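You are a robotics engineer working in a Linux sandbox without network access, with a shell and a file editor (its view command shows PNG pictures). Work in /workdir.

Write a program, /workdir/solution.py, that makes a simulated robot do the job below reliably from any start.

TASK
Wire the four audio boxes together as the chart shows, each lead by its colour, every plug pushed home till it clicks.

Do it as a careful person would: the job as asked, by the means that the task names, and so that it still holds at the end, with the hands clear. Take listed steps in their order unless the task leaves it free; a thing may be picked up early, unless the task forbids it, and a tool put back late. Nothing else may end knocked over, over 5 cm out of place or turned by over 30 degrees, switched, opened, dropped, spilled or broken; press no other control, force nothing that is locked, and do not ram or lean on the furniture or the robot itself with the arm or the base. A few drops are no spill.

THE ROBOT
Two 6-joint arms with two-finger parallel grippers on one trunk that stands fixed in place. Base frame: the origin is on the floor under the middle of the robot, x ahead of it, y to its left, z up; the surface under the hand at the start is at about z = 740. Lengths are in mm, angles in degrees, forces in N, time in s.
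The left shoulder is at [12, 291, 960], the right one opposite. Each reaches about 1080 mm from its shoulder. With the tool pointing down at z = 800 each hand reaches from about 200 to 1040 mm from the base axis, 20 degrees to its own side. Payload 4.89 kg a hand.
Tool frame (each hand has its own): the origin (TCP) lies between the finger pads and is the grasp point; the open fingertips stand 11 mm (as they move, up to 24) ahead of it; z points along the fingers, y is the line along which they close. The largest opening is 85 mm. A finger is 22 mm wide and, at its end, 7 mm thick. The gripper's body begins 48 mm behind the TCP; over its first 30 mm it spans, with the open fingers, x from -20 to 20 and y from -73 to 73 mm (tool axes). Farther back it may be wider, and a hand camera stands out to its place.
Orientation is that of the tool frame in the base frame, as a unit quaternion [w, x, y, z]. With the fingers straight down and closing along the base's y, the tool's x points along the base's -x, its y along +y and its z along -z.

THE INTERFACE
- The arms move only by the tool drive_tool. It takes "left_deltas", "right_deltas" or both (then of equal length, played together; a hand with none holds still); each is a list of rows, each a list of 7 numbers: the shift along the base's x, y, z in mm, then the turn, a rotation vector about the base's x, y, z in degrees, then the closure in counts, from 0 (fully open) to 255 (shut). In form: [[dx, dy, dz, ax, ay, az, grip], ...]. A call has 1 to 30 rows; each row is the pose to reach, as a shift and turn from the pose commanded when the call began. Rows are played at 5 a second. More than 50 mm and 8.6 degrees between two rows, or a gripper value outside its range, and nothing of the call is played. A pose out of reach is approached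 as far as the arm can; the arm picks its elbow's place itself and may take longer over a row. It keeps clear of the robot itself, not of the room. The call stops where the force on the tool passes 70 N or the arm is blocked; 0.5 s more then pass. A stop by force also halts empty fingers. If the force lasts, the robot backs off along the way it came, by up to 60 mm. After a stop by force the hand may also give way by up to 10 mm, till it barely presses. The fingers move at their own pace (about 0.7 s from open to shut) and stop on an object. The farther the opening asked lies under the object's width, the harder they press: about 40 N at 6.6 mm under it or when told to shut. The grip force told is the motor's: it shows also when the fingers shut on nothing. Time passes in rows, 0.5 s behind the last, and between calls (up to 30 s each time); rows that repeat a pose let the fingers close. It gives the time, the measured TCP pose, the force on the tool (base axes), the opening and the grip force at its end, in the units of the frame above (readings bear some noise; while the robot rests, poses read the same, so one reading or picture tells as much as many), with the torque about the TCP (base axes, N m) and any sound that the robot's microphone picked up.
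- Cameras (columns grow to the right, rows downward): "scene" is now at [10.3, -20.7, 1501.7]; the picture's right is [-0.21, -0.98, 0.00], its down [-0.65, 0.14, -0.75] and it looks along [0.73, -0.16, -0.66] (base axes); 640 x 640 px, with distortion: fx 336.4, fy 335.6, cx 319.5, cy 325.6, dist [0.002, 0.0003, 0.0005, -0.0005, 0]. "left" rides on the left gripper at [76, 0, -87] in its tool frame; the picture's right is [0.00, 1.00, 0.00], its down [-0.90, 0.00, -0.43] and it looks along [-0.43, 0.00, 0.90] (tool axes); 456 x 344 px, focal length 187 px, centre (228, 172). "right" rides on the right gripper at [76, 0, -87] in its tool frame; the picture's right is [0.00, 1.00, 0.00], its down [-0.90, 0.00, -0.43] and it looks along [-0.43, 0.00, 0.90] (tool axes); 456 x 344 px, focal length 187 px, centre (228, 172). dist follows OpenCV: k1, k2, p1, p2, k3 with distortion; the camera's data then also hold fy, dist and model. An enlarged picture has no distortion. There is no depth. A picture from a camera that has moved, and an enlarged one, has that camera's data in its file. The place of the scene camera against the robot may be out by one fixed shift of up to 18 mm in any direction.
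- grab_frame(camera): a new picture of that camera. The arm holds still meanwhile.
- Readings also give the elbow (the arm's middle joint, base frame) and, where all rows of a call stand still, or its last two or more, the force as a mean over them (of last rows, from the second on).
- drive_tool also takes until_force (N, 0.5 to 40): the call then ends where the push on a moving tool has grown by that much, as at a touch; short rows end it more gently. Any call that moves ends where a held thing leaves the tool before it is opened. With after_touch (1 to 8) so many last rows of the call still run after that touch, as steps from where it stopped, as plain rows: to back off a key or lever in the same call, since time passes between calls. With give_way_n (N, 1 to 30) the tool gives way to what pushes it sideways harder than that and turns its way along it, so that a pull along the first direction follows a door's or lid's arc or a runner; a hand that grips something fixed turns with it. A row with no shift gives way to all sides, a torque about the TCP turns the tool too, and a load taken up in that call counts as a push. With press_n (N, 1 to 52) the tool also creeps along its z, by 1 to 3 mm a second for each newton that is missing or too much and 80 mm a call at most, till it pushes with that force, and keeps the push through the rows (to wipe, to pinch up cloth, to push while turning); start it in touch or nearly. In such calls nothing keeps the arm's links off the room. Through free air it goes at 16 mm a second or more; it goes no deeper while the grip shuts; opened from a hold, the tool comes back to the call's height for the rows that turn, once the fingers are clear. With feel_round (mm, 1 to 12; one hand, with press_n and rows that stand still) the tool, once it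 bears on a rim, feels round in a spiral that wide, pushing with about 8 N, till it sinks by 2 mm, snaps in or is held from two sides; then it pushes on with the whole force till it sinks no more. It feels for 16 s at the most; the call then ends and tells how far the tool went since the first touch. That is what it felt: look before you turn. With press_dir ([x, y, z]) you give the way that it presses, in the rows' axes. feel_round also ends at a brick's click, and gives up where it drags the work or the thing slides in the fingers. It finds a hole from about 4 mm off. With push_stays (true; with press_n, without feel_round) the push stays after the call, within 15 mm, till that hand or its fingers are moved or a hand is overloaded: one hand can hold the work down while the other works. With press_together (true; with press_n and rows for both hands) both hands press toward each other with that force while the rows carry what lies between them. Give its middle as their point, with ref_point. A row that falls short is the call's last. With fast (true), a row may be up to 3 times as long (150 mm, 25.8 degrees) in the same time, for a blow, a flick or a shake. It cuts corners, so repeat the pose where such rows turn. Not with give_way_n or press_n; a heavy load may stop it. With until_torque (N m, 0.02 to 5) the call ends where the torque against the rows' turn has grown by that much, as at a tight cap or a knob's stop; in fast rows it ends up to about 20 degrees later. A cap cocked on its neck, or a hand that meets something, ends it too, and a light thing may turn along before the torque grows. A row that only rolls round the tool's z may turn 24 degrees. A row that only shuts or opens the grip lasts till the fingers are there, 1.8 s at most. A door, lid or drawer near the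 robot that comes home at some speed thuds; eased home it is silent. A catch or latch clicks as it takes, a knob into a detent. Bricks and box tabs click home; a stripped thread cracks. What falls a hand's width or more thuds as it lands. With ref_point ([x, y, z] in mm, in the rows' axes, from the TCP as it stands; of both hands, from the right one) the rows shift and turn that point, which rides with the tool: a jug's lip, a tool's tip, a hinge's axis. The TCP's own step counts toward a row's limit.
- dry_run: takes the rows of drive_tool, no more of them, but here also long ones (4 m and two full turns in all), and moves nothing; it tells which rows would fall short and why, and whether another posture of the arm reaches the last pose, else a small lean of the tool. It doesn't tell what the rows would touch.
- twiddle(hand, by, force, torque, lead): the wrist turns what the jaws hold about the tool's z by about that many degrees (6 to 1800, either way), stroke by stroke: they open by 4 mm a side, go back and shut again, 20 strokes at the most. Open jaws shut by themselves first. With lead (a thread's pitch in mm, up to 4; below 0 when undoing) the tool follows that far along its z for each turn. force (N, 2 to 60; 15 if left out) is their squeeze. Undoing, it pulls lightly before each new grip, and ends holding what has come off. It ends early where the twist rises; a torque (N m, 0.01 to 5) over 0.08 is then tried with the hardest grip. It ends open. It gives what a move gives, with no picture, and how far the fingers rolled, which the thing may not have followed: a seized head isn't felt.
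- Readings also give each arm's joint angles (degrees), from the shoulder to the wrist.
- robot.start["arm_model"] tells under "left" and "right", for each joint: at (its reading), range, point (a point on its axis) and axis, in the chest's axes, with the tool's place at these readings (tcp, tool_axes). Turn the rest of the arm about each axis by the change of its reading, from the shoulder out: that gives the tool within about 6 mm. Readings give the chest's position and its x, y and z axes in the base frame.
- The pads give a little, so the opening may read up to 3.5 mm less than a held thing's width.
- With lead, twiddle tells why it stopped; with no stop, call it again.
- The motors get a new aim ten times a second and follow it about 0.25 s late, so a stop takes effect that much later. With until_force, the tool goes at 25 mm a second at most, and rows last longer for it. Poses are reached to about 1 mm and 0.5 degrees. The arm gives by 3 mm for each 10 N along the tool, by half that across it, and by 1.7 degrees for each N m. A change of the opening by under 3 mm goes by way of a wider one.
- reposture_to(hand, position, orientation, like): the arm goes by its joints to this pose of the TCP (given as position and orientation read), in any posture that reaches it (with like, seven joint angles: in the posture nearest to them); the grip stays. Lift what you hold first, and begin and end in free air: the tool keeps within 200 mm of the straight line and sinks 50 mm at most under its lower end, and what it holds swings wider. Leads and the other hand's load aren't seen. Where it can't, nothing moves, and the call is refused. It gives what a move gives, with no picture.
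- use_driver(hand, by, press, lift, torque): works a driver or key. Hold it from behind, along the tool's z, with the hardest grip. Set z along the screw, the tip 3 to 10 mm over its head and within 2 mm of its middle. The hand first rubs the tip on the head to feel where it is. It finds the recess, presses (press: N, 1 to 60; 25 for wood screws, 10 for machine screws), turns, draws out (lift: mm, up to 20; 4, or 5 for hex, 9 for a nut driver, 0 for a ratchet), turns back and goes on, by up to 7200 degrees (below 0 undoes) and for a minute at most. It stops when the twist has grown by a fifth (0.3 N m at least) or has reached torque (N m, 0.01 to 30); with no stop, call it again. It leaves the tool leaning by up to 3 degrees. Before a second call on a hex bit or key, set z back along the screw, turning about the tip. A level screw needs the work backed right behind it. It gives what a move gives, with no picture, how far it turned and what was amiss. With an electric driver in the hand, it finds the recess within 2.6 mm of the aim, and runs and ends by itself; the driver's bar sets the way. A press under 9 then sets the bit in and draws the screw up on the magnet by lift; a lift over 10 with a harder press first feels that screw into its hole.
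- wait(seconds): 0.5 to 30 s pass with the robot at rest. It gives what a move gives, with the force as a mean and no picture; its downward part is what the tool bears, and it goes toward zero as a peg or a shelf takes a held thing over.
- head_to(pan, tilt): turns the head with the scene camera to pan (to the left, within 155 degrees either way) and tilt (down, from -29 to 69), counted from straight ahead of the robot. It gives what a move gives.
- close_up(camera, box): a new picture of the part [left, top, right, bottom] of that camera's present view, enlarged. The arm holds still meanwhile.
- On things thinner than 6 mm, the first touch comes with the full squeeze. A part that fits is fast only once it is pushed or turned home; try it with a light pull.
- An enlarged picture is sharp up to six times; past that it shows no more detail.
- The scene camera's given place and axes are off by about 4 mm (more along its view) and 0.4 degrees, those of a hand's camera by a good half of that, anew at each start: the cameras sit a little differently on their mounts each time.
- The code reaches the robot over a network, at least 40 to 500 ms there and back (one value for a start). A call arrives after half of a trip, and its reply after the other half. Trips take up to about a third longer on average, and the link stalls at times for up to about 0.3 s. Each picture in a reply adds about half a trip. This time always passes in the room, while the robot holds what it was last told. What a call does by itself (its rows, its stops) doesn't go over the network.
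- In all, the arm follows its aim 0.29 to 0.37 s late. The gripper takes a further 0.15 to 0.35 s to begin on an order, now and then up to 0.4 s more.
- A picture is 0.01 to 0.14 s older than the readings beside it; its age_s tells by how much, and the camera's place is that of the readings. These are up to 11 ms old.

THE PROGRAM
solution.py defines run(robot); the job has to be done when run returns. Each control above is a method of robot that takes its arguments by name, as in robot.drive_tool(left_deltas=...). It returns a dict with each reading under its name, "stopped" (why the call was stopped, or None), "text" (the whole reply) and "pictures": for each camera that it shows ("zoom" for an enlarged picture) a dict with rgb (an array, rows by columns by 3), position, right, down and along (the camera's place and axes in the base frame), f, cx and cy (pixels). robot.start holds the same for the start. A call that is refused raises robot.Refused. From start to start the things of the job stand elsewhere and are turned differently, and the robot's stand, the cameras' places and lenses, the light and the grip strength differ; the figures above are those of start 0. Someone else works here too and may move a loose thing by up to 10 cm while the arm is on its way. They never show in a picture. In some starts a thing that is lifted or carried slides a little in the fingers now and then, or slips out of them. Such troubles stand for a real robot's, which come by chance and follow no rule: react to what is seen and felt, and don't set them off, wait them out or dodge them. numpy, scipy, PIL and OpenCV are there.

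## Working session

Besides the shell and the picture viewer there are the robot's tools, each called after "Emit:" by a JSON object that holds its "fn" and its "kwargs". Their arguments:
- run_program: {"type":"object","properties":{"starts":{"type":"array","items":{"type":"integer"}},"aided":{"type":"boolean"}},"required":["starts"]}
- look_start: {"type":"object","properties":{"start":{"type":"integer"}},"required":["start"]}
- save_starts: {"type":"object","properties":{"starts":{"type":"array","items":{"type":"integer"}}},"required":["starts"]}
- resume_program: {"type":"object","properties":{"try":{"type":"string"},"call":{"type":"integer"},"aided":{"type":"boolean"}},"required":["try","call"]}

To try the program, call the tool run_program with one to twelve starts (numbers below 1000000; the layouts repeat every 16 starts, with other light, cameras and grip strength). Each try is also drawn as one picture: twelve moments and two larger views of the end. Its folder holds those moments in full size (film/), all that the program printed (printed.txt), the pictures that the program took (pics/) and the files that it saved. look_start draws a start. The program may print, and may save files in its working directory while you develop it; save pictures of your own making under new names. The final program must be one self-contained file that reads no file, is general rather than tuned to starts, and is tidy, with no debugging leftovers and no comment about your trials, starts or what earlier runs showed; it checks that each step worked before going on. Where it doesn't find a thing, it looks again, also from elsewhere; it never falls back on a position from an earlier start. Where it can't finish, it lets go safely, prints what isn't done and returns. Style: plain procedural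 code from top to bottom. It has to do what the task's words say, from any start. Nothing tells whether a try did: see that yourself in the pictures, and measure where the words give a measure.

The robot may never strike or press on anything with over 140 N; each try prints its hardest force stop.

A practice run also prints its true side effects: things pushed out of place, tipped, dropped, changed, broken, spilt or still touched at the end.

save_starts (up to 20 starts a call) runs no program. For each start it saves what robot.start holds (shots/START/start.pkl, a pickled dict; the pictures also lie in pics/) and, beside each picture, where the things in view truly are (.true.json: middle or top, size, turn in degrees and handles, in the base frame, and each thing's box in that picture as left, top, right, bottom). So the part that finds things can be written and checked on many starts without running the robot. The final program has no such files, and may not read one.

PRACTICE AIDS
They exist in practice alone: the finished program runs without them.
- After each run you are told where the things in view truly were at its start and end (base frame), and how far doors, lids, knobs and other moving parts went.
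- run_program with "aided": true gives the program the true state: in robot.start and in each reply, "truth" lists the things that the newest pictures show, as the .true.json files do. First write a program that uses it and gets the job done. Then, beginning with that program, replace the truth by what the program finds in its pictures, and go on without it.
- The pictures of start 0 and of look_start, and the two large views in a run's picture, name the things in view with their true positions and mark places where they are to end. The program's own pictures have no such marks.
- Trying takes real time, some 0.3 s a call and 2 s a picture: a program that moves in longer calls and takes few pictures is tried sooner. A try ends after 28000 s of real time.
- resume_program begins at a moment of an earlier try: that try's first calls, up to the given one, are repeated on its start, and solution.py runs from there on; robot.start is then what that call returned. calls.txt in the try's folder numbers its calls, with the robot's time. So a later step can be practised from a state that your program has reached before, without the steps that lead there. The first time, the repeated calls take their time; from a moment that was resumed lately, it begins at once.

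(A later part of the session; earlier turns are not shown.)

Emit:
{"fn": "run_program", "kwargs": {"starts": [256,257,258,259,260,261,262,263,264,265,266,267]}}

```text
start 256: the program ran to its end; ended at 687 s after 421 calls; force stops 0; side effects: none; picture: runs/037_start256/film.png
truly, at the start (base frame, mm): white signal lead middle [778.0, -10.0, 743.0]; white jack plug middle [856.0, -83.0, 746.0], turned -145.0 degrees; white jack plug middle [820.0, -109.0, 746.0], turned -145.0 degrees; red signal lead middle [775.0, 75.0, 743.0]; red jack plug middle [869.0, 23.0, 746.0], turned -131.0 degrees; red jack plug middle [841.0, -11.0, 746.0], turned -131.0 degrees; white signal lead middle [595.0, -138.0, 744.0]; white jack plug middle [697.0, -184.0, 746.0], turned -124.0 degrees; white jack plug middle [664.0, -214.0, 746.0], turned -123.0 degrees; red signal lead middle [694.0, -88.0, 743.0]; red jack plug middle [780.0, -153.0, 746.0], turned -139.0 degrees; red jack plug middle [746.0, -182.0, 746.0], turned -139.0 degrees; yellow power lead middle [481.0, -248.0, 742.0]; yellow power plug middle [544.0, -346.0, 746.0], turned -158.0 degrees; yellow power plug middle [503.0, -362.0, 746.0], turned -158.0 degrees; yellow power lead middle [506.0, -111.0, 742.0]
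truly, at the end (base frame, mm): white signal lead middle [843.0, -24.0, 755.0]; white jack plug middle [967.0, -31.0, 766.0], turned -131.0 degrees; white jack plug middle [883.0, -124.0, 766.0], turned -135.0 degrees; red signal lead middle [830.0, -31.0, 755.0]; red jack plug middle [943.0, -57.0, 766.0], turned -132.0 degrees; red jack plug middle [858.0, -149.0, 766.0], turned -135.0 degrees; white signal lead middle [708.0, -162.0, 754.0]; white jack plug middle [832.0, -175.0, 766.0], turned -135.0 degrees; white jack plug middle [722.0, -284.0, 766.0], turned -135.0 degrees; red signal lead middle [699.0, -176.0, 753.0]; red jack plug middle [807.0, -200.0, 766.0], turned -135.0 degrees; red jack plug middle [697.0, -309.0, 766.0], turned -135.0 degrees; yellow power lead middle [546.0, -277.0, 752.0]; yellow power plug middle [665.0, -328.0, 766.0], turned -135.0 degrees; yellow power plug middle [567.0, -398.0, 766.0], turned -140.0 degrees; yellow power lead middle [622.0, -223.0, 753.0]
All twelve plugs have clicked and are seen home.

start 257: the program ran to its end; ended at 785 s after 462 calls; force stops 0; side effects: none; picture: runs/037_start257/film.png
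truly, at the start (base frame, mm): white signal lead middle [690.0, -83.0, 744.0]; white jack plug middle [797.0, -72.0, 746.0], turned -95.0 degrees; white jack plug middle [792.0, -116.0, 746.0], turned -98.0 degrees; red signal lead middle [821.0, 75.0, 743.0]; red jack plug middle [911.0, 14.0, 746.0], turned -136.0 degrees; red jack plug middle [879.0, -16.0, 746.0], turned -136.0 degrees; white signal lead middle [569.0, -120.0, 744.0]; white jack plug middle [646.0, -191.0, 746.0], turned -144.0 degrees; white jack plug middle [618.0, -216.0, 746.0], turned -144.0 degrees; red signal lead middle [653.0, -58.0, 745.0]; red jack plug middle [729.0, -137.0, 747.0], turned -144.0 degrees; red jack plug middle [690.0, -157.0, 747.0], turned -149.0 degrees; yellow power lead middle [441.0, -316.0, 742.0]; yellow power plug middle [546.0, -366.0, 746.0], turned -126.0 degrees; yellow power plug middle [520.0, -402.0, 746.0], turned -126.0 degrees; yellow power lead middle [583.0, -191.0, 742.0]
truly, at the end (base frame, mm): white signal lead middle [817.0, -108.0, 762.0]; white jack plug middle [848.0, -159.0, 766.0], turned -134.0 degrees; white jack plug middle [933.0, -74.0, 766.0], turned -135.0 degrees; red signal lead middle [796.0, -69.0, 751.0]; red jack plug middle [908.0, -99.0, 766.0], turned -135.0 degrees; red jack plug middle [822.0, -185.0, 766.0], turned -135.0 degrees; white signal lead middle [675.0, -193.0, 762.0]; white jack plug middle [797.0, -210.0, 766.0], turned -135.0 degrees; white jack plug middle [688.0, -319.0, 766.0], turned -135.0 degrees; red signal lead middle [708.0, -221.0, 760.0]; red jack plug middle [771.0, -236.0, 766.0], turned -135.0 degrees; red jack plug middle [662.0, -344.0, 766.0], turned -136.0 degrees; yellow power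 lead middle [509.0, -326.0, 752.0]; yellow power plug middle [630.0, -363.0, 766.0], turned -135.0 degrees; yellow power plug middle [544.0, -449.0, 766.0], turned -135.0 degrees; yellow power lead middle [586.0, -270.0, 754.0]
All twelve plugs have clicked and are seen home.

start 258: the program ran to its end; ended at 738 s after 407 calls; force stops 0; side effects: none; picture: runs/037_start258/film.png
truly, at the start (base frame, mm): white signal lead middle [797.0, 38.0, 743.0]; white jack plug middle [860.0, -49.0, 746.0], turned -156.0 degrees; white jack plug middle [819.0, -67.0, 746.0], turned -156.0 degrees; red signal lead middle [891.0, 147.0, 743.0]; red jack plug middle [945.0, 54.0, 746.0], turned -162.0 degrees; red jack plug middle [903.0, 40.0, 746.0], turned -162.0 degrees; white signal lead middle [617.0, -146.0, 743.0]; white jack plug middle [706.0, -206.0, 746.0], turned -136.0 degrees; white jack plug middle [675.0, -236.0, 746.0], turned -136.0 degrees; red signal lead middle [724.0, -62.0, 743.0]; red jack plug middle [797.0, -142.0, 746.0], turned -150.0 degrees; red jack plug middle [759.0, -164.0, 746.0], turned -150.0 degrees; yellow power lead middle [405.0, -287.0, 742.0]; yellow power plug middle [520.0, -305.0, 746.0], turned -109.0 degrees; yellow power plug middle [506.0, -346.0, 746.0], turned -109.0 degrees; yellow power lead middle [544.0, -82.0, 743.0]
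truly, at the end (base frame, mm): white signal lead middle [855.0, -9.0, 753.0]; white jack plug middle [969.0, -38.0, 766.0], turned -135.0 degrees; white jack plug middle [883.0, -124.0, 766.0], turned -135.0 degrees; red signal lead middle [829.0, -34.0, 755.0]; red jack plug middle [943.0, -63.0, 766.0], turned -136.0 degrees; red jack plug middle [858.0, -149.0, 766.0], turned -135.0 degrees; white signal lead middle [704.0, -171.0, 753.0]; white jack plug middle [832.0, -175.0, 766.0], turned -135.0 degrees; white jack plug middle [723.0, -284.0, 766.0], turned -135.0 degrees; red signal lead middle [688.0, -181.0, 755.0]; red jack plug middle [807.0, -200.0, 766.0], turned -135.0 degrees; red jack plug middle [698.0, -309.0, 766.0], turned -135.0 degrees; yellow power lead middle [543.0, -281.0, 752.0]; yellow power plug middle [665.0, -327.0, 766.0], turned -135.0 degrees; yellow power plug middle [565.0, -404.0, 766.0], turned -137.0 degrees; yellow power lead middle [617.0, -230.0, 753.0]
All twelve plugs have clicked and are seen home.

start 259: the program ran to its end; ended at 857 s after 506 calls; force stops 0; side effects: none; picture: runs/037_start259/film.png
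truly, at the start (base frame, mm): white signal lead middle [760.0, -34.0, 743.0]; white jack plug middle [844.0, -100.0, 746.0], turned -140.0 degrees; white jack plug middle [810.0, -128.0, 746.0], turned -140.0 degrees; red signal lead middle [838.0, 42.0, 743.0]; red jack plug middle [906.0, -41.0, 746.0], turned -152.0 degrees; red jack plug middle [867.0, -62.0, 746.0], turned -152.0 degrees; white signal lead middle [619.0, -208.0, 744.0]; white jack plug middle [707.0, -277.0, 746.0], turned -139.0 degrees; white jack plug middle [666.0, -298.0, 747.0], turned -138.0 degrees; red signal lead middle [718.0, -116.0, 743.0]; red jack plug middle [773.0, -209.0, 746.0], turned -161.0 degrees; red jack plug middle [731.0, -223.0, 746.0], turned -161.0 degrees; yellow power lead middle [485.0, -367.0, 742.0]; yellow power plug middle [563.0, -453.0, 746.0], turned -149.0 degrees; yellow power plug middle [525.0, -476.0, 746.0], turned -149.0 degrees; yellow power lead middle [554.0, -214.0, 744.0]
truly, at the end (base frame, mm): white signal lead middle [856.0, -68.0, 756.0]; white jack plug middle [975.0, -103.0, 766.0], turned -134.0 degrees; white jack plug middle [873.0, -182.0, 766.0], turned -135.0 degrees; red signal lead middle [834.0, -91.0, 753.0]; red jack plug middle [950.0, -128.0, 766.0], turned -135.0 degrees; red jack plug middle [847.0, -207.0, 766.0], turned -135.0 degrees; white signal lead middle [710.0, -232.0, 752.0]; white jack plug middle [822.0, -233.0, 766.0], turned -135.0 degrees; white jack plug middle [723.0, -354.0, 766.0], turned -135.0 degrees; red signal lead middle [702.0, -246.0, 751.0]; red jack plug middle [796.0, -258.0, 766.0], turned -135.0 degrees; red jack plug middle [698.0, -380.0, 766.0], turned -136.0 degrees; yellow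 power lead middle [543.0, -363.0, 752.0]; yellow power plug middle [665.0, -398.0, 766.0], turned -135.0 degrees; yellow power plug middle [578.0, -485.0, 766.0], turned -135.0 degrees; yellow power lead middle [625.0, -298.0, 755.0]
All twelve plugs have clicked and are seen home.

start 260: the program ran to its end; ended at 953 s after 493 calls; force stops 0; side effects: none; picture: runs/037_start260/film.png
truly, at the start (base frame, mm): white signal lead middle [791.0, 39.0, 743.0]; white jack plug middle [887.0, -9.0, 746.0], turned -129.0 degrees; white jack plug middle [859.0, -43.0, 746.0], turned -129.0 degrees; red signal lead middle [832.0, 97.0, 743.0]; red jack plug middle [940.0, 88.0, 746.0], turned -106.0 degrees; red jack plug middle [927.0, 46.0, 746.0], turned -106.0 degrees; white signal lead middle [647.0, -115.0, 743.0]; white jack plug middle [731.0, -181.0, 746.0], turned -140.0 degrees; white jack plug middle [698.0, -210.0, 746.0], turned -140.0 degrees; red signal lead middle [696.0, -48.0, 743.0]; red jack plug middle [798.0, -84.0, 746.0], turned -121.0 degrees; red jack plug middle [775.0, -121.0, 746.0], turned -121.0 degrees; yellow power lead middle [500.0, -237.0, 742.0]; yellow power plug middle [604.0, -288.0, 746.0], turned -127.0 degrees; yellow power plug middle [578.0, -323.0, 746.0], turned -127.0 degrees; yellow power lead middle [570.0, -176.0, 742.0]
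truly, at the end (base frame, mm): white signal lead middle [880.0, 18.0, 754.0]; white jack plug middle [1005.0, 12.0, 766.0], turned -127.0 degrees; white jack plug middle [916.0, -90.0, 766.0], turned -135.0 degrees; red signal lead middle [869.0, 7.0, 755.0]; red jack plug middle [983.0, -17.0, 766.0], turned -128.0 degrees; red jack plug middle [891.0, -115.0, 766.0], turned -136.0 degrees; white signal lead middle [735.0, -136.0, 753.0]; white jack plug middle [865.0, -141.0, 766.0], turned -135.0 degrees; white jack plug middle [754.0, -247.0, 766.0], turned -133.0 degrees; red signal lead middle [721.0, -147.0, 754.0]; red jack plug middle [840.0, -166.0, 766.0], turned -135.0 degrees; red jack plug middle [729.0, -273.0, 766.0], turned -132.0 degrees; yellow power lead middle [574.0, -260.0, 752.0]; yellow power plug middle [698.0, -293.0, 766.0], turned -132.0 degrees; yellow power plug middle [614.0, -378.0, 766.0], turned -135.0 degrees; yellow power lead middle [682.0, -188.0, 755.0]
All twelve plugs have clicked and are seen home.

start 261: the program ran to its end; ended at 938 s after 490 calls; force stops 0; side effects: none; picture: runs/037_start261/film.png
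truly, at the start (base frame, mm): white signal lead middle [752.0, 42.0, 743.0]; white jack plug middle [842.0, -14.0, 747.0], turned -134.0 degrees; white jack plug middle [814.0, -48.0, 746.0], turned -132.0 degrees; red signal lead middle [795.0, 44.0, 744.0]; red jack plug middle [902.0, 55.0, 746.0], turned -96.0 degrees; red jack plug middle [898.0, 10.0, 746.0], turned -96.0 degrees; white signal lead middle [631.0, -96.0, 743.0]; white jack plug middle [701.0, -177.0, 746.0], turned -151.0 degrees; white jack plug middle [662.0, -199.0, 746.0], turned -151.0 degrees; red signal lead middle [689.0, -30.0, 743.0]; red jack plug middle [762.0, -109.0, 746.0], turned -149.0 degrees; red jack plug middle [724.0, -132.0, 746.0], turned -149.0 degrees; yellow power lead middle [434.0, -313.0, 742.0]; yellow power plug middle [550.0, -324.0, 746.0], turned -106.0 degrees; yellow power plug middle [538.0, -366.0, 746.0], turned -106.0 degrees; yellow power lead middle [565.0, -226.0, 742.0]
truly, at the end (base frame, mm): white signal lead middle [900.0, -29.0, 765.0]; white jack plug middle [964.0, -22.0, 766.0], turned -139.0 degrees; white jack plug middle [883.0, -124.0, 766.0], turned -135.0 degrees; red signal lead middle [825.0, -28.0, 753.0]; red jack plug middle [937.0, -45.0, 766.0], turned -139.0 degrees; red jack plug middle [858.0, -149.0, 766.0], turned -135.0 degrees; white signal lead middle [709.0, -160.0, 753.0]; white jack plug middle [832.0, -175.0, 766.0], turned -135.0 degrees; white jack plug middle [723.0, -284.0, 766.0], turned -135.0 degrees; red signal lead middle [683.0, -185.0, 757.0]; red jack plug middle [807.0, -200.0, 766.0], turned -135.0 degrees; red jack plug middle [698.0, -309.0, 766.0], turned -135.0 degrees; yellow power lead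 middle [544.0, -291.0, 753.0]; yellow power plug middle [665.0, -327.0, 766.0], turned -135.0 degrees; yellow power plug middle [579.0, -414.0, 766.0], turned -135.0 degrees; yellow power lead middle [621.0, -235.0, 754.0]
All twelve plugs have clicked and are seen home.

start 262: the program ran to its end; ended at 751 s after 403 calls; force stops 0; side effects: none; picture: runs/037_start262/film.png
truly, at the start (base frame, mm): white signal lead middle [616.0, 22.0, 743.0]; white jack plug middle [717.0, -15.0, 746.0], turned -122.0 degrees; white jack plug middle [693.0, -52.0, 746.0], turned -122.0 degrees; red signal lead middle [682.0, 137.0, 743.0]; red jack plug middle [773.0, 80.0, 746.0], turned -134.0 degrees; red jack plug middle [743.0, 49.0, 746.0], turned -134.0 degrees; white signal lead middle [534.0, -100.0, 743.0]; white jack plug middle [605.0, -181.0, 746.0], turned -151.0 degrees; white jack plug middle [567.0, -202.0, 746.0], turned -151.0 degrees; red signal lead middle [575.0, -30.0, 743.0]; red jack plug middle [669.0, -83.0, 746.0], turned -132.0 degrees; red jack plug middle [640.0, -116.0, 746.0], turned -131.0 degrees; yellow power lead middle [268.0, -203.0, 742.0]; yellow power plug middle [384.0, -215.0, 746.0], turned -107.0 degrees; yellow power plug middle [371.0, -257.0, 746.0], turned -107.0 degrees; yellow power lead middle [425.0, -138.0, 742.0]
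truly, at the end (base frame, mm): white signal lead middle [740.0, 12.0, 755.0]; white jack plug middle [862.0, -3.0, 766.0], turned -135.0 degrees; white jack plug middle [777.0, -88.0, 766.0], turned -135.0 degrees; red signal lead middle [726.0, 3.0, 755.0]; red jack plug middle [837.0, -28.0, 766.0], turned -136.0 degrees; red jack plug middle [752.0, -114.0, 766.0], turned -135.0 degrees; white signal lead middle [599.0, -132.0, 754.0]; white jack plug middle [726.0, -139.0, 766.0], turned -135.0 degrees; white jack plug middle [617.0, -248.0, 766.0], turned -135.0 degrees; red signal lead middle [584.0, -145.0, 754.0]; red jack plug middle [701.0, -165.0, 766.0], turned -135.0 degrees; red jack plug middle [592.0, -274.0, 766.0], turned -135.0 degrees; yellow power lead middle [440.0, -245.0, 753.0]; yellow power plug middle [559.0, -292.0, 766.0], turned -135.0 degrees; yellow power plug middle [463.0, -369.0, 766.0], turned -141.0 degrees; yellow power lead middle [515.0, -192.0, 753.0]
All twelve plugs have clicked and are seen home.

start 263: the program ran to its end; ended at 893 s after 482 calls; force stops 0; side effects: none; picture: runs/037_start263/film.png
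truly, at the start (base frame, mm): white signal lead middle [665.0, -101.0, 743.0]; white jack plug middle [767.0, -132.0, 746.0], turned -119.0 degrees; white jack plug middle [746.0, -170.0, 746.0], turned -119.0 degrees; red signal lead middle [831.0, 16.0, 743.0]; red jack plug middle [906.0, -62.0, 746.0], turned -148.0 degrees; red jack plug middle [868.0, -85.0, 746.0], turned -148.0 degrees; white signal lead middle [529.0, -206.0, 743.0]; white jack plug middle [629.0, -244.0, 746.0], turned -123.0 degrees; white jack plug middle [605.0, -281.0, 746.0], turned -123.0 degrees; red signal lead middle [651.0, -170.0, 743.0]; red jack plug middle [741.0, -229.0, 746.0], turned -135.0 degrees; red jack plug middle [710.0, -260.0, 746.0], turned -135.0 degrees; yellow power lead middle [362.0, -349.0, 742.0]; yellow power plug middle [471.0, -391.0, 746.0], turned -122.0 degrees; yellow power plug middle [447.0, -428.0, 746.0], turned -122.0 degrees; yellow power lead middle [494.0, -350.0, 742.0]
truly, at the end (base frame, mm): white signal lead middle [819.0, -112.0, 755.0]; white jack plug middle [935.0, -134.0, 766.0], turned -132.0 degrees; white jack plug middle [848.0, -230.0, 766.0], turned -135.0 degrees; red signal lead middle [794.0, -139.0, 753.0]; red jack plug middle [911.0, -161.0, 766.0], turned -132.0 degrees; red jack plug middle [822.0, -255.0, 766.0], turned -135.0 degrees; white signal lead middle [671.0, -262.0, 753.0]; white jack plug middle [797.0, -281.0, 766.0], turned -135.0 degrees; white jack plug middle [682.0, -380.0, 766.0], turned -134.0 degrees; red signal lead middle [648.0, -284.0, 756.0]; red jack plug middle [771.0, -306.0, 766.0], turned -135.0 degrees; red jack plug middle [656.0, -406.0, 766.0], turned -134.0 degrees; yellow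 power lead middle [503.0, -396.0, 753.0]; yellow power plug middle [624.0, -425.0, 766.0], turned -134.0 degrees; yellow power plug middle [543.0, -520.0, 766.0], turned -135.0 degrees; yellow power lead middle [586.0, -341.0, 753.0]
All twelve plugs have clicked and are seen home.

start 264: the program ran to its end; ended at 765 s after 459 calls; force stops 0; side effects: none; picture: runs/037_start264/film.png
truly, at the start (base frame, mm): white signal lead middle [745.0, 28.0, 743.0]; white jack plug middle [834.0, -32.0, 746.0], turned -135.0 degrees; white jack plug middle [803.0, -63.0, 746.0], turned -135.0 degrees; red signal lead middle [800.0, 124.0, 743.0]; red jack plug middle [882.0, 53.0, 746.0], turned -143.0 degrees; red jack plug middle [847.0, 26.0, 746.0], turned -143.0 degrees; white signal lead middle [584.0, -118.0, 744.0]; white jack plug middle [676.0, -175.0, 746.0], turned -134.0 degrees; white jack plug middle [643.0, -206.0, 746.0], turned -137.0 degrees; red signal lead middle [654.0, -37.0, 743.0]; red jack plug middle [749.0, -88.0, 746.0], turned -130.0 degrees; red jack plug middle [721.0, -122.0, 746.0], turned -130.0 degrees; yellow power lead middle [499.0, -284.0, 742.0]; yellow power plug middle [567.0, -378.0, 746.0], turned -155.0 degrees; yellow power plug middle [527.0, -397.0, 746.0], turned -155.0 degrees; yellow power lead middle [589.0, -159.0, 744.0]
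truly, at the end (base frame, mm): white signal lead middle [845.0, 2.0, 753.0]; white jack plug middle [964.0, -28.0, 766.0], turned -134.0 degrees; white jack plug middle [867.0, -110.0, 766.0], turned -132.0 degrees; red signal lead middle [817.0, -26.0, 755.0]; red jack plug middle [939.0, -54.0, 766.0], turned -133.0 degrees; red jack plug middle [843.0, -136.0, 766.0], turned -132.0 degrees; white signal lead middle [712.0, -189.0, 765.0]; white jack plug middle [819.0, -163.0, 766.0], turned -131.0 degrees; white jack plug middle [725.0, -278.0, 766.0], turned -140.0 degrees; red signal lead middle [675.0, -176.0, 762.0]; red jack plug middle [795.0, -190.0, 766.0], turned -132.0 degrees; red jack plug middle [698.0, -301.0, 766.0], turned -140.0 degrees; yellow power lead middle [542.0, -288.0, 753.0]; yellow power plug middle [663.0, -317.0, 766.0], turned -140.0 degrees; yellow power plug middle [579.0, -414.0, 766.0], turned -135.0 degrees; yellow power lead middle [666.0, -239.0, 764.0]
All twelve plugs have clicked and are seen home.

start 265: the program ran to its end; ended at 1049 s after 525 calls; force stops 0; side effects: none; picture: runs/037_start265/film.png
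truly, at the start (base frame, mm): white signal lead middle [741.0, 74.0, 743.0]; white jack plug middle [816.0, -3.0, 746.0], turned -147.0 degrees; white jack plug middle [779.0, -26.0, 746.0], turned -147.0 degrees; red signal lead middle [815.0, 167.0, 743.0]; red jack plug middle [882.0, 83.0, 746.0], turned -153.0 degrees; red jack plug middle [843.0, 63.0, 746.0], turned -153.0 degrees; white signal lead middle [575.0, -22.0, 743.0]; white jack plug middle [642.0, -107.0, 746.0], turned -154.0 degrees; white jack plug middle [602.0, -126.0, 746.0], turned -154.0 degrees; red signal lead middle [639.0, 21.0, 743.0]; red jack plug middle [733.0, -32.0, 746.0], turned -131.0 degrees; red jack plug middle [703.0, -65.0, 746.0], turned -131.0 degrees; yellow power lead middle [375.0, -269.0, 742.0]; yellow power plug middle [492.0, -275.0, 746.0], turned -104.0 degrees; yellow power plug middle [481.0, -317.0, 746.0], turned -104.0 degrees; yellow power lead middle [523.0, -179.0, 742.0]
truly, at the end (base frame, mm): white signal lead middle [815.0, 20.0, 754.0]; white jack plug middle [936.0, 3.0, 766.0], turned -137.0 degrees; white jack plug middle [847.0, -88.0, 766.0], turned -135.0 degrees; red signal lead middle [802.0, 9.0, 755.0]; red jack plug middle [910.0, -21.0, 766.0], turned -137.0 degrees; red jack plug middle [822.0, -114.0, 766.0], turned -135.0 degrees; white signal lead middle [666.0, -146.0, 754.0]; white jack plug middle [796.0, -139.0, 766.0], turned -134.0 degrees; white jack plug middle [688.0, -248.0, 766.0], turned -135.0 degrees; red signal lead middle [669.0, -165.0, 758.0]; red jack plug middle [771.0, -165.0, 766.0], turned -135.0 degrees; red jack plug middle [663.0, -273.0, 766.0], turned -136.0 degrees; yellow power lead middle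 [508.0, -256.0, 753.0]; yellow power plug middle [629.0, -291.0, 766.0], turned -135.0 degrees; yellow power plug middle [544.0, -378.0, 766.0], turned -135.0 degrees; yellow power lead middle [586.0, -201.0, 751.0]
All twelve plugs have clicked and are seen home.

start 266: the program ran to its end; ended at 1143 s after 546 calls; force stops 0; side effects: none; picture: runs/037_start266/film.png
truly, at the start (base frame, mm): white signal lead middle [765.0, -16.0, 743.0]; white jack plug middle [860.0, -67.0, 746.0], turned -130.0 degrees; white jack plug middle [831.0, -100.0, 746.0], turned -130.0 degrees; red signal lead middle [826.0, 19.0, 743.0]; red jack plug middle [931.0, -4.0, 746.0], turned -114.0 degrees; red jack plug middle [913.0, -44.0, 746.0], turned -114.0 degrees; white signal lead middle [637.0, -136.0, 743.0]; white jack plug middle [729.0, -190.0, 746.0], turned -133.0 degrees; white jack plug middle [699.0, -223.0, 746.0], turned -133.0 degrees; red signal lead middle [719.0, -127.0, 743.0]; red jack plug middle [822.0, -159.0, 746.0], turned -119.0 degrees; red jack plug middle [800.0, -198.0, 746.0], turned -119.0 degrees; yellow power lead middle [504.0, -245.0, 755.0]; yellow power plug middle [571.0, -339.0, 746.0], turned -156.0 degrees; yellow power plug middle [533.0, -354.0, 746.0], turned -157.0 degrees; yellow power lead middle [566.0, -204.0, 742.0]
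truly, at the end (base frame, mm): white signal lead middle [886.0, -56.0, 757.0]; white jack plug middle [1009.0, -65.0, 766.0], turned -140.0 degrees; white jack plug middle [918.0, -159.0, 766.0], turned -135.0 degrees; red signal lead middle [871.0, -61.0, 756.0]; red jack plug middle [981.0, -87.0, 766.0], turned -142.0 degrees; red jack plug middle [893.0, -185.0, 766.0], turned -135.0 degrees; white signal lead middle [740.0, -189.0, 754.0]; white jack plug middle [867.0, -210.0, 766.0], turned -135.0 degrees; white jack plug middle [746.0, -306.0, 766.0], turned -134.0 degrees; red signal lead middle [730.0, -203.0, 758.0]; red jack plug middle [842.0, -236.0, 766.0], turned -135.0 degrees; red jack plug middle [721.0, -332.0, 766.0], turned -134.0 degrees; yellow power lead middle [566.0, -318.0, 757.0]; yellow power plug middle [689.0, -350.0, 766.0], turned -134.0 degrees; yellow power plug middle [603.0, -440.0, 766.0], turned -112.0 degrees; yellow power lead middle [654.0, -262.0, 759.0]
All twelve plugs have clicked and are seen home.

start 267: the program ran to its end; ended at 1060 s after 511 calls; force stops 0; side effects: none; picture: runs/037_start267/film.png
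truly, at the start (base frame, mm): white signal lead middle [713.0, 38.0, 744.0]; white jack plug middle [806.0, -15.0, 746.0], turned -130.0 degrees; white jack plug middle [776.0, -49.0, 746.0], turned -132.0 degrees; red signal lead middle [767.0, 108.0, 743.0]; red jack plug middle [866.0, 66.0, 746.0], turned -125.0 degrees; red jack plug middle [840.0, 30.0, 746.0], turned -125.0 degrees; white signal lead middle [553.0, -39.0, 743.0]; white jack plug middle [642.0, -99.0, 746.0], turned -136.0 degrees; white jack plug middle [610.0, -130.0, 746.0], turned -136.0 degrees; red signal lead middle [677.0, 13.0, 744.0]; red jack plug middle [741.0, -72.0, 747.0], turned -154.0 degrees; red jack plug middle [700.0, -94.0, 746.0], turned -158.0 degrees; yellow power lead middle [420.0, -152.0, 744.0]; yellow power plug middle [488.0, -242.0, 746.0], turned -154.0 degrees; yellow power plug middle [453.0, -267.0, 746.0], turned -151.0 degrees; yellow power lead middle [437.0, -123.0, 744.0]
truly, at the end (base frame, mm): white signal lead middle [805.0, -31.0, 761.0]; white jack plug middle [921.0, 13.0, 766.0], turned -131.0 degrees; white jack plug middle [847.0, -88.0, 766.0], turned -135.0 degrees; red signal lead middle [784.0, 4.0, 754.0]; red jack plug middle [897.0, -13.0, 766.0], turned -132.0 degrees; red jack plug middle [822.0, -114.0, 766.0], turned -135.0 degrees; white signal lead middle [674.0, -124.0, 755.0]; white jack plug middle [796.0, -139.0, 766.0], turned -135.0 degrees; white jack plug middle [687.0, -248.0, 766.0], turned -135.0 degrees; red signal lead middle [686.0, -145.0, 753.0]; red jack plug middle [771.0, -165.0, 766.0], turned -136.0 degrees; red jack plug middle [662.0, -274.0, 766.0], turned -135.0 degrees; yellow power lead middle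 [510.0, -254.0, 752.0]; yellow power plug middle [630.0, -292.0, 766.0], turned -135.0 degrees; yellow power plug middle [544.0, -377.0, 766.0], turned -136.0 degrees; yellow power lead middle [622.0, -214.0, 763.0]
All twelve plugs have clicked and are seen home.
```

```bash
cd /workdir && sed -n 520,1000p solution.py
```

```text
    w, x, y, z = reply[hand + "_orientation"]
    return np.array(reply[hand + "_position"], float), Rotation.from_quat([x, y, z, w]).as_matrix()


def pose_of(job, hand):
    return pose_in(job["now"], hand)


def poses_along(start, waypoints, step):
    """Poses a row apart on straight lines through the waypoints (place, axes and maybe a step of its own)."""
    poses = [start]
    for place, axes, *own_step in waypoints:
        last_place, last_axes = poses[-1]
        swing = Rotation.from_matrix(axes @ last_axes.T).as_rotvec()
        count = int(max(np.linalg.norm(place - last_place) / min(own_step + [step]),
                        np.degrees(np.linalg.norm(swing)) / 8)) + 1
        for share in np.arange(1, count + 1) / count:
            poses.append((last_place + share * (place - last_place),
                          Rotation.from_rotvec(share * swing).as_matrix() @ last_axes))
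    return poses[1:]


def as_rows(start, poses, grip):
    return [(place - start[0]).tolist() + Rotation.from_matrix(axes @ start[1].T).as_rotvec(degrees=True).tolist()
            + [grip] for place, axes in poses]


def drive(job, hand, waypoints, step=48.0, opening=None, rest=1, **options):
    """Moves a hand through the waypoints. Tells whether it went all the way."""
    if opening is not None:
        job["grip"][hand] = round(255 * (1 - opening / 85))
    start = pose_of(job, hand)
    poses = poses_along(start, waypoints, step)
    poses += poses[-1:] * rest
    for first in range(0, len(poses), 30):
        rows = as_rows(start, poses[first:first + 30], job["grip"][hand])
        job["now"] = job["robot"].drive_tool(**{hand + "_deltas": rows}, **options)
        job["clicked"] |= "snap" in job["now"]["text"] or "click" in str(job["now"].get("heard"))
        if job["now"]["stopped"]:
            return False
        start = poses[:first + 30][-1]
    return True


def nudge(job, hand, shift, **options):
    place, axes = pose_of(job, hand)
    return drive(job, hand, [(place + shift, axes)], **options)


def ease_to(job, hand, *places):
    """Shifts a hand from place to place among the leads. Tells whether it got there without a snag."""
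    return drive(job, hand, [(place, pose_of(job, hand)[1]) for place in places], step=8, rest=0, until_force=SNAG)


def set_fingers(job, hand, opening):
    """Opens or shuts the fingers where the hand is, and gives the width that they come to."""
    nudge(job, hand, np.zeros(3), opening=opening, rest=2 if opening else 3)
    return job["now"][hand + "_grip_width"]


def usable_hands(job):
    return [hand for hand in PARKED if hand in job["mounts"]]


def shoulder_of(job, hand):
    return np.add(job["robot"].start["chest position"], job["robot"].start["arm_model"][hand]["point"][0])


def stretch(job, hand, place, axes):
    """How far the arm's first wrist joint is from its shoulder at this pose; about 815 is a straight arm."""
    side = 1 if hand == "right" else -1
    wrist = place - 242 * axes[:, 2] - shoulder_of(job, hand)
    across = heading(yaw_of(wrist) + 90 - side * np.degrees(np.arcsin(min(134 / np.hypot(*wrist[:2]), 1))))
    return float(np.linalg.norm(wrist - 100 * unit(np.cross(axes[:, 2], across)) - 134 * side * across))


def nearest_hand(job, place):
    return min(usable_hands(job), key=lambda hand: stretch(job, hand, place, tool_axes(row_yaw(job), 22)))


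def within_reach(job, hand, place, axes):
    """The pose, drawn toward the hand's shoulder as far as needed to leave the arm a little bent."""
    toward = heading(yaw_of(shoulder_of(job, hand) - place))
    for _ in range(30):
        if stretch(job, hand, place, axes) > 790:
            place = place + 10 * toward
    return place, axes


def overhead(job, hand, place):
    """A pose high over the leads near a place, well clear of the boxes and the chart."""
    place = place - heading(row_yaw(job)) * max(110 - distance_out(job, place), 0)
    return within_reach(job, hand, np.r_[place[:2], job["table"] + 230], tool_axes(row_yaw(job), 20))


def park(job):
    """Takes the empty hands up and out of the head camera's way."""
    for hand, parked in 3 * list(PARKED.items()):
        place = pose_of(job, hand)[0]
        if np.linalg.norm(place - parked) > 20 and hand not in job["caught"]:
            low = job["boxes"] and place[2] < job["table"] + 180
            drive(job, hand, ([overhead(job, hand, place)] if low else []) + [(parked, tool_axes(0, 0))], rest=0)


def slacken(job, hand, least):
    """Goes a little the way that a cord pulls the hand, where it pulls with more than the least force."""
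    job["now"] = job["robot"].wait(seconds=0.5)
    pull = np.multiply(job["now"][hand + "_force"], [1, 1, 0])
    if np.linalg.norm(pull) > least:
        way = unit(pull + 0.5 * heading(row_yaw(job)) * (distance_out(job, pose_of(job, hand)[0]) > 50))
        nudge(job, hand, 14 * way, step=5, rest=0, until_force=6)


def shake_off(job, hand, aside):
    """Backs a hand out of a cord that is wedged in its fingers, opening them wide where there is room."""
    for _ in range(2):
        place, axes = pose_of(job, hand)
        if room_for_hand(job, place, axes, 85) > 0:
            set_fingers(job, hand, 85)
        ease_to(job, hand, place + 25 * heading(yaw_of(axes[:, 1]) + 90 + aside))


def let_go(job, hand, opening=23):
    """Opens the fingers a little and lifts them out of the leads. A cord that comes up with them is given slack
    or shaken off; a hand that stays caught is left where it is."""
    set_fingers(job, hand, opening)
    slacken(job, hand, 2.0)
    low, axes = pose_of(job, hand)
    waypoints = [(low - 15 * axes[:, 2], axes)]
    for aside in (None, 0, None, 70, None, -70, None, 180, None, 0, None):
        place = waypoints[0][0] if waypoints else pose_of(job, hand)[0]
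        waypoints.append(within_reach(job, hand, np.r_[place[:2], job["table"] + 200], axes))
        if drive(job, hand, waypoints, step=10, rest=2, until_force=2.5) \
                and np.linalg.norm(job["now"][hand + "_force"]) < 4:
            return
        waypoints = []
        if aside is None:
            slacken(job, hand, 0.0)
        nudge(job, hand, -UP * np.clip(pose_of(job, hand)[0][2] - low[2] - 5, 0, 15), step=8)
        if aside is not None:
            shake_off(job, hand, aside)
    job["caught"].add(hand)


def in_reach(job, hand, poses):
    rows = as_rows(pose_of(job, hand), poses, job["grip"][hand])
    try:
        text = job["robot"].dry_run(**{hand + "_deltas": rows})["text"]
        return "fall short" not in text
    except job["robot"].Refused:
        return False


def room_for_hand(job, place, axes, opening, own=None):
    """The least distance from the gripper and its camera to the boxes and to the seated plugs with their tails."""
    half = opening / 2
    profile = np.array([[-69, 20, 65], [-48, 20, half + 42], [-27, 16, half + 31], [-15, 16, half + 24],
                        [-6, 13, half + 19], [4, 11, half + 14], [12, 11, half + 7.5], [FINGERTIP, 11, half + 7.5]])
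    points = [[a * x, b * y, z] for z, x, y in profile for a in (-1, 1) for b in (-1, 0, 1)]
    points += [HAND_CAMERA + [x, y, 12] for x in (-20, 20) for y in (-22, 22)]
    points = place + np.array(points) @ axes.T
    room = 99.0
    for name, pose in job["boxes"].items():
        local = (points - [pose[0], pose[1], job["table"]]) @ turn(UP, pose[2]) - [BOX_DEPTH / 2, 0, 0]
        size = [BOX_DEPTH / 2, (len(BOXES[name]) - 1) * SOCKET_STEP / 2 + BOX_MARGIN, BOX_HEIGHT]
        room = min(room, (np.abs(local) - size).max(1).min())
    out = np.arange(0, 56, 3.0)
    for socket in job["seated"] - {own}:
        middle, way = socket_pose(job, socket)
        x, y, z = ((middle - np.outer(out, way) - place) @ axes).T
        gaps = np.max([np.abs(x) - np.interp(z, profile[:, 0], profile[:, 1]), z - FINGERTIP,
                       np.abs(y) - np.interp(z, profile[:, 0], profile[:, 2])], axis=0)
        room = min(room, (gaps - np.interp(out, (28, 32, 38), (7, 4, 2.5))).min())
    return float(room)


# ---------------------------------------------------------------- looking round

def set_row(job):
    """Fixes the line of the boxes' fronts, from which places on the table are counted."""
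    x, y, yaw = job["boxes"]["tone control"]
    job["row"] = (x, y, yaw + np.median([wrap(pose[2] - yaw) for pose in job["boxes"].values()]))


def row_yaw(job):
    return job["row"][2]


def row_point(job, right, out):
    """The table point so far to the right of the tone control's middle and so far in front of the row."""
    x, y, yaw = job["row"]
    return [x, y, job["table"]] + np.multiply.outer(right, heading(yaw - 90)) - np.multiply.outer(out, heading(yaw))


def distance_out(job, place):
    return (row_point(job, 0, 0) - place) @ heading(row_yaw(job))


def distance_right(job, place):
    return (place - row_point(job, 0, 0)) @ heading(row_yaw(job) - 90)


def socket_pose(job, socket):
    """A socket's middle and the way into it."""
    name, number = socket
    pose = job["boxes"][name]
    return socket_places(name, pose, job["table"] + SOCKET_HEIGHT)[number], heading(pose[2])


def colour_of(socket):
    return BOXES[socket[0]][socket[1]]


def seated_plug(job, socket):
    middle, way = socket_pose(job, socket)
    return {"colour": colour_of(socket), "at": middle - BODY_FRONT * way, "axis": way}


def look(job, camera, middle, zoom):
    """An enlarged picture round a point, with the camera's error taken out as far as it is known."""
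    lens, mount = job["lenses"][camera], job["mounts"].get(camera, np.zeros(6))
    if camera != "scene":
        place, axes = pose_of(job, camera)
        lens = dict(lens, p=place + axes @ lens["p"], R=axes @ lens["R"])
    whole = np.array(lens["rgb"].shape[1::-1])
    size = np.round(whole / zoom)
    corner = np.clip(np.round(project(corrected(lens, mount), middle) - size / 2), 0, whole - size)
    reply = job["robot"].close_up(camera=camera, box=[int(edge) for edge in np.r_[corner, corner + size]])
    view = dict(corrected(as_view(reply["pictures"]["zoom"]), mount), cast=job["casts"].get(camera))
    return view


def row_guesses(view, table):
    """Poses that the tone control may have, from each blue box top that has a green one beside it."""
    x, y = np.meshgrid(np.arange(100, 1400, 4.0), np.arange(-1000, 1000, 4.0))
    grid = np.dstack([x, y, np.full_like(x, table + BOX_HEIGHT)])
    red, green, blue = np.log(cv2.GaussianBlur(sample(view, grid), (0, 0), 1.0) + 6).transpose(2, 0, 1)
    tops = []
    for mask in ((blue - red > 0.35) & (blue - green > 0.17), (green - red > 0.25) & (green - blue > -0.1)):
        labels, count = ndimage.label(ndimage.binary_opening(mask, iterations=2))
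        tops.append([grid[labels == k].mean(0) for k in range(1, count + 1) if 250 < (labels == k).sum() < 2600])
    pairs = sorted(itertools.product(*tops), key=lambda pair: abs(np.linalg.norm(pair[1] - pair[0]) - 190))
    guesses = []
    for blue_top, green_top in pairs[:3]:
        yaw = yaw_of(green_top - blue_top) + 90
        guesses.append(np.r_[(blue_top - BOX_DEPTH / 2 * heading(yaw))[:2], wrap(yaw)])
    return guesses


def locate_box(job, view, name, guess, searches, needed=None):
    """Fits a box at a guess, trying the searches (reach, swing) in turn until enough of its rings agree.
    Gives its pose and the share of each ring that agrees, or None."""
    height = job["table"] + SOCKET_HEIGHT
    taken = [place for other, pose in job["boxes"].items() if other != name
             for place in socket_places(other, pose, height)]
    needed = needed or sum(0.2 if (name, k) in job["seated"] else 0.45 for k in range(len(BOXES[name])))
    for reach, swing in searches:
        pose = search_box(view, name, guess, height, reach, swing, taken)[0] if reach else guess
        pose, agreed = fit_box(view, name, pose, height)
        if agreed.sum() >= needed:
            return pose, agreed
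    return None


def find_boxes(job):
    """Finds the row of boxes with the head camera, turning the head where it must."""
    robot = job["robot"]
    pan, tilt = robot.start["head pan, tilt"]
    for aside in (0, -25, 25, -50, 50):
        if aside:
            robot.head_to(pan=pan + aside, tilt=tilt)
        job["lenses"]["scene"] = as_view(robot.grab_frame(camera="scene")["pictures"]["scene"])
        for guess in row_guesses(job["lenses"]["scene"], job["table"]):
            job["boxes"] = {}
            for name, right in (("tone control", 0), ("headphone amp", 190), ("converter", -180), ("battery", 330)):
                guess = job["boxes"].get("tone control", guess)
                near = guess + right * heading(guess[2] - 90)
                view = look(job, "scene", np.r_[near[:2], job["table"] + SOCKET_HEIGHT], 5)
                found = locate_box(job, view, name, near, ((50, 18), (130, 35)))
                if not found:
                    break
                job["boxes"][name] = found[0]
                if name == "tone control":
                    job["casts"]["scene"] = white_cast(view, name, found[0], job["table"] + SOCKET_HEIGHT)
            else:
                set_row(job)
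                return True
    job["boxes"] = {}
    return False


def calibrate_hand(job, hand):
    """Looks at the rings from several sides to learn how a hand's camera sits on its mount.
    Gives the poses of the boxes that it measured, or None."""
    height = job["table"] + SOCKET_HEIGHT
    middle = (socket_pose(job, ("tone control", 4))[0] + socket_pose(job, ("headphone amp", 0))[0]) / 2
    sightings, boxes, casts, sides, waypoints = [], {}, [], set(), [overhead(job, hand, middle)]
    for aside, pitch, ahead in ((0, 45, 0.15), (30, 40, 0.3), (10, 22, 0.55), (-10, 58, 0.0), (-30, 40, 0.3)):
        axes = tool_axes(row_yaw(job) + aside, pitch)
        for distance in range(170, 320, 10):
            place = middle - axes @ (HAND_CAMERA + distance * unit([-ahead, 0, 1]))
            if place[2] > job["table"] + 95 and stretch(job, hand, place, axes) < 795:
                break
        if not in_reach(job, hand, waypoints + [(place, axes)]):
            continue
        drive(job, hand, waypoints + [(place, axes)], opening=24, rest=2)
        waypoints = []
        for name in ("tone control", "headphone amp"):
            guess = boxes.get(name, job["boxes"][name])
            view = look(job, hand, 0.8 * np.r_[guess[:2], height] + 0.2 * middle, distance / 85)
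            pose = search_box(view, name, guess, height, 12 if name in boxes else 45, 6)[0]
            pose, agreed = fit_box(view, name, pose, height)
            if (agreed > 0.5).sum() >= 2 and agreed.mean() > 0.45:
                boxes[name] = pose
                sides.add(aside)
                sightings.append((view, name, *ring_rays(view, name, pose, height)))
                if any(share > 0.5 and colour == "white" for share, colour in zip(agreed, BOXES[name])):
                    casts.append(white_cast(view, name, pose, height))
    if len(sides) < 2 or not casts:
        return None
    mount, fitted, poses, error = fit_mount(sightings, boxes, height, 2.5, (0.1 if job["mounts"] else 2.0, 5.0))
    if error > 0.3:
        return None
    job["mounts"][hand], job["casts"][hand], job["table"] = mount, np.median(casts, 0), fitted - SOCKET_HEIGHT
    return poses


def calibrate_head(job, measured):
    """Learns the head camera's error from boxes that a hand's camera has measured."""
    height, sightings = job["table"] + SOCKET_HEIGHT, []
    for name in measured:
        view = look(job, "scene", np.r_[job["boxes"][name][:2], height], 6)
        found = locate_box(job, view, name, job["boxes"][name], ((8, 3),))
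        if found:
            sightings.append((view, name, *ring_rays(view, name, found[0], height)))
    if not sightings:
        return
    mount, _, _, error = fit_mount(sightings, measured, height, 10.0, (0.02, 0.02))
    if error > 0.5:
        return
    job["mounts"]["scene"] = mount
    shift = np.mean([measured[name] - job["boxes"][name] for name in measured], axis=0)
    job["boxes"] = {name: measured.get(name, pose + shift) for name, pose in job["boxes"].items()}
    set_row(job)


def is_loose(job, view, plug):
    """Whether a plug that a picture shows is another than the seated ones."""
    seated = [seated_plug(job, socket)["at"] for socket in job["seated"] if colour_of(socket) == plug["colour"]]
    return all(np.linalg.norm(np.cross(plug["at"] - middle, unit(middle - view["p"]))) > 9 for middle in seated)


def loose_plugs(job, view):
    """The plugs that a picture shows on the part of the table that the boxes don't hide."""
    hidden = np.zeros(view["rgb"].shape[:2], np.float32)
    for name, pose in job["boxes"].items():
        half = (len(BOXES[name]) - 1) * SOCKET_STEP / 2 + BOX_MARGIN + 4
        corners = np.array(list(itertools.product((-4, BOX_DEPTH + 4), (-half, half), (7, BOX_HEIGHT + 3))))
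        pixels = project(view, [pose[0], pose[1], job["table"]] + corners @ turn(UP, pose[2]).T)
        cv2.fillConvexPoly(hidden, cv2.convexHull(pixels.astype(np.int32)), 1)
    grid = row_point(job, *np.meshgrid(np.arange(-350, 520.0), np.arange(-30, 320.0)))
    plugs = find_plugs(view, grid, sample(view, grid + 7 * UP, hidden) < 0.5, job["table"])
    return likeliest(job, [plug for plug in plugs if is_loose(job, view, plug)])


def likeliest(job, plugs):
    """The best of these plugs, each once, and of each colour no more than are still loose."""
    kept = []
    for plug in sorted(plugs, key=lambda p: -p["score"]):
        colours = [colour_of(socket) for socket in job["seated"]] + [other["colour"] for other in kept]
        if colours.count(plug["colour"]) < 4 and all(np.linalg.norm(plug["at"] - other["at"]) > 11 for other in kept
                                                     if other["colour"] == plug["colour"]):
            kept.append(plug)
    return kept


def shows_home(job, view, socket):
    """Whether the picture shows a plug of the socket's colour standing right against it."""
    home, offsets = seated_plug(job, socket), np.arange(-30.0, 0.0)
    middles = home["at"] + np.outer(offsets, home["axis"])
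    scores = plug_scores(view, home["colour"], middles, [yaw_of(home["axis"])])
    plug = fit_plug(view, dict(home, at=middles[scores.argmax()]), np.array([4, 0.5, 0.2, 1, 1]))
    return scores.max() > 1.0 and plug["fit"] > 0.45 and (home["at"] - plug["at"]) @ home["axis"] < 1.3


def survey(job):
    """Parks the hands and looks over the table: places the boxes anew, notes sockets that have come empty,
    and gives a picture of the table and the loose plugs."""
    park(job)
    views = [look(job, "scene", row_point(job, 80, 130), 2.8)]
    views += [look(job, "scene", row_point(job, right, 95), 5.5) for right in (-150, 80, 310)]
    job["doubtful"] = set()
    for name, pose in job["boxes"].items():
        middle = np.r_[pose[:2], job["table"] + SOCKET_HEIGHT]
        view = min(views[1:], key=lambda v: abs(project(v, middle)[0] - v["rgb"].shape[1] / 2))
        found = locate_box(job, view, name, pose, ((0, 0), (30, 10)))
        if not found and all((name, k) in job["seated"] for k in range(len(BOXES[name]))):
            found = locate_box(job, view, name, pose, ((0, 0), (10, 4)), 0.45)
        elif not found:
            found = locate_box(job, look(job, "scene", middle, 4.5), name, pose, ((30, 10), (130, 35)))
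        if found:
            job["boxes"][name] = found[0]
            job["seated"] -= {(name, k) for k in np.flatnonzero(found[1] > 0.85)}
        job["doubtful"] |= {socket for socket in job["seated"] - job["pressed"]
                            if socket[0] == name and not shows_home(job, view, socket)}
    view = merged(views, row_point(job, -400, -60), row_yaw(job), (970, 430))
    return view, loose_plugs(job, view)


# ---------------------------------------------------------------- gripping and plugging in

def grip_pose(job, plug, pitch, along=0.0, raised=0.0):
    """The tool's pose for gripping a lying plug with the fingertips' middle so far along its axis."""
    axes = tool_axes(yaw_of(plug["axis"]), pitch)
    tip = plug["at"] + along * plug["axis"]
    tip[2] = max(tip[2] - 5.5, job["table"] + 1.4) + raised + FINGER_HALF * np.sin(np.radians(abs(pitch)))
    return tip - FINGERTIP * axes[:, 2], axes


def hover_pose(plug, pitch, distance=165):
    """The tool's pose for looking at a lying plug along the fingers."""
    axes = tool_axes(yaw_of(plug["axis"]), pitch)
    return plug["at"] - axes @ (HAND_CAMERA + [0, 0, distance]), axes


def held_as(plug, place, axes):
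    """A plug in the axes of the tool that holds it."""
    return dict(plug, at=(plug["at"] - place) @ axes, axis=plug["axis"] @ axes)


def pose_holding(held, middle, way, roll):
    """The tool's pose that brings a held plug's middle to a place, pointing along a level way."""
    axes = tool_axes(yaw_of(way), 25)
    axes = Rotation.align_vectors([way], [axes @ held["axis"]])[0].as_matrix() @ axes
    axes = turn(way, roll) @ axes
    return middle - axes @ held["at"], axes


def carry_plans(job, plug, socket):
    """Hands, pitches and rolls that may take a plug to a socket, or push or pull one that is in it, the easiest
    first."""
    home, plans = seated_plug(job, socket), []
    lying = np.linalg.norm(plug["at"] - home["at"]) > 1
    for pitch, roll in itertools.product((22, 15, 29, 35), (0, 10, 20, 30, -10, -20, -30)):
        grip = grip_pose(job, plug, pitch)
        place, axes = pose_holding(held_as(plug, *grip), home["at"], home["axis"], roll)
        grip = grip if lying else (place, axes)
        poses = [hover_pose(plug, max(pitch, 22))] if lying else []
        poses += [(grip[0] - 85 * grip[1][:, 2], grip[1]), grip, (place + 30 * UP - 50 * home["axis"], axes),
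                  (place + 12 * home["axis"], axes)]
        room = min(room_for_hand(job, *grip, 24, socket), room_for_hand(job, place, axes, 24, socket) + 2)
        for hand in usable_hands(job):
            longest = max(stretch(job, hand, *pose) for pose in poses)
            cost = max(longest - 750, 0) / 12 + abs(pitch - 22) / 10 + abs(roll) / 14 + max(4 - room, 0)
            if longest < 812:
                plans.append({"hand": hand, "pitch": pitch, "roll": roll, "poses": poses, "cost": cost})
    return sorted(plans, key=lambda plan: plan["cost"])


def reachable_plan(job, plug, socket):
    """The easiest plan that the arm can follow, or None."""
    refusals = {hand: 0 for hand in PARKED}
    for plan in carry_plans(job, plug, socket):
        hand = plan["hand"]
        if refusals[hand] < 6:
            if in_reach(job, hand, [overhead(job, hand, plug["at"])] + plan["poses"]):
                return plan
            refusals[hand] += 1
    return None


def clutter(job, view, plug, along, across, layers=(0, 1, 2, 3)):
    """The area (mm2) that cords or other plugs take, or that is not seen, in a strip on each side of a plug's axis."""
    ahead, aside = np.meshgrid(np.arange(along[0], along[1], 1.0), np.arange(across[0], across[1], 0.5))
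    way = heading(yaw_of(plug["axis"]))
    points = [plug["at"][0], plug["at"][1], job["table"] + 5] + ahead[..., None] * way
    points = points + np.multiply.outer([-1, 1], aside[..., None] * np.cross(UP, way))
    taken = ramp(paints_at(view, points)[..., layers].max(-1), 0.35, 0.75)
    return float(0.5 * np.where(in_view(view, points), taken, 0.15).sum())
```

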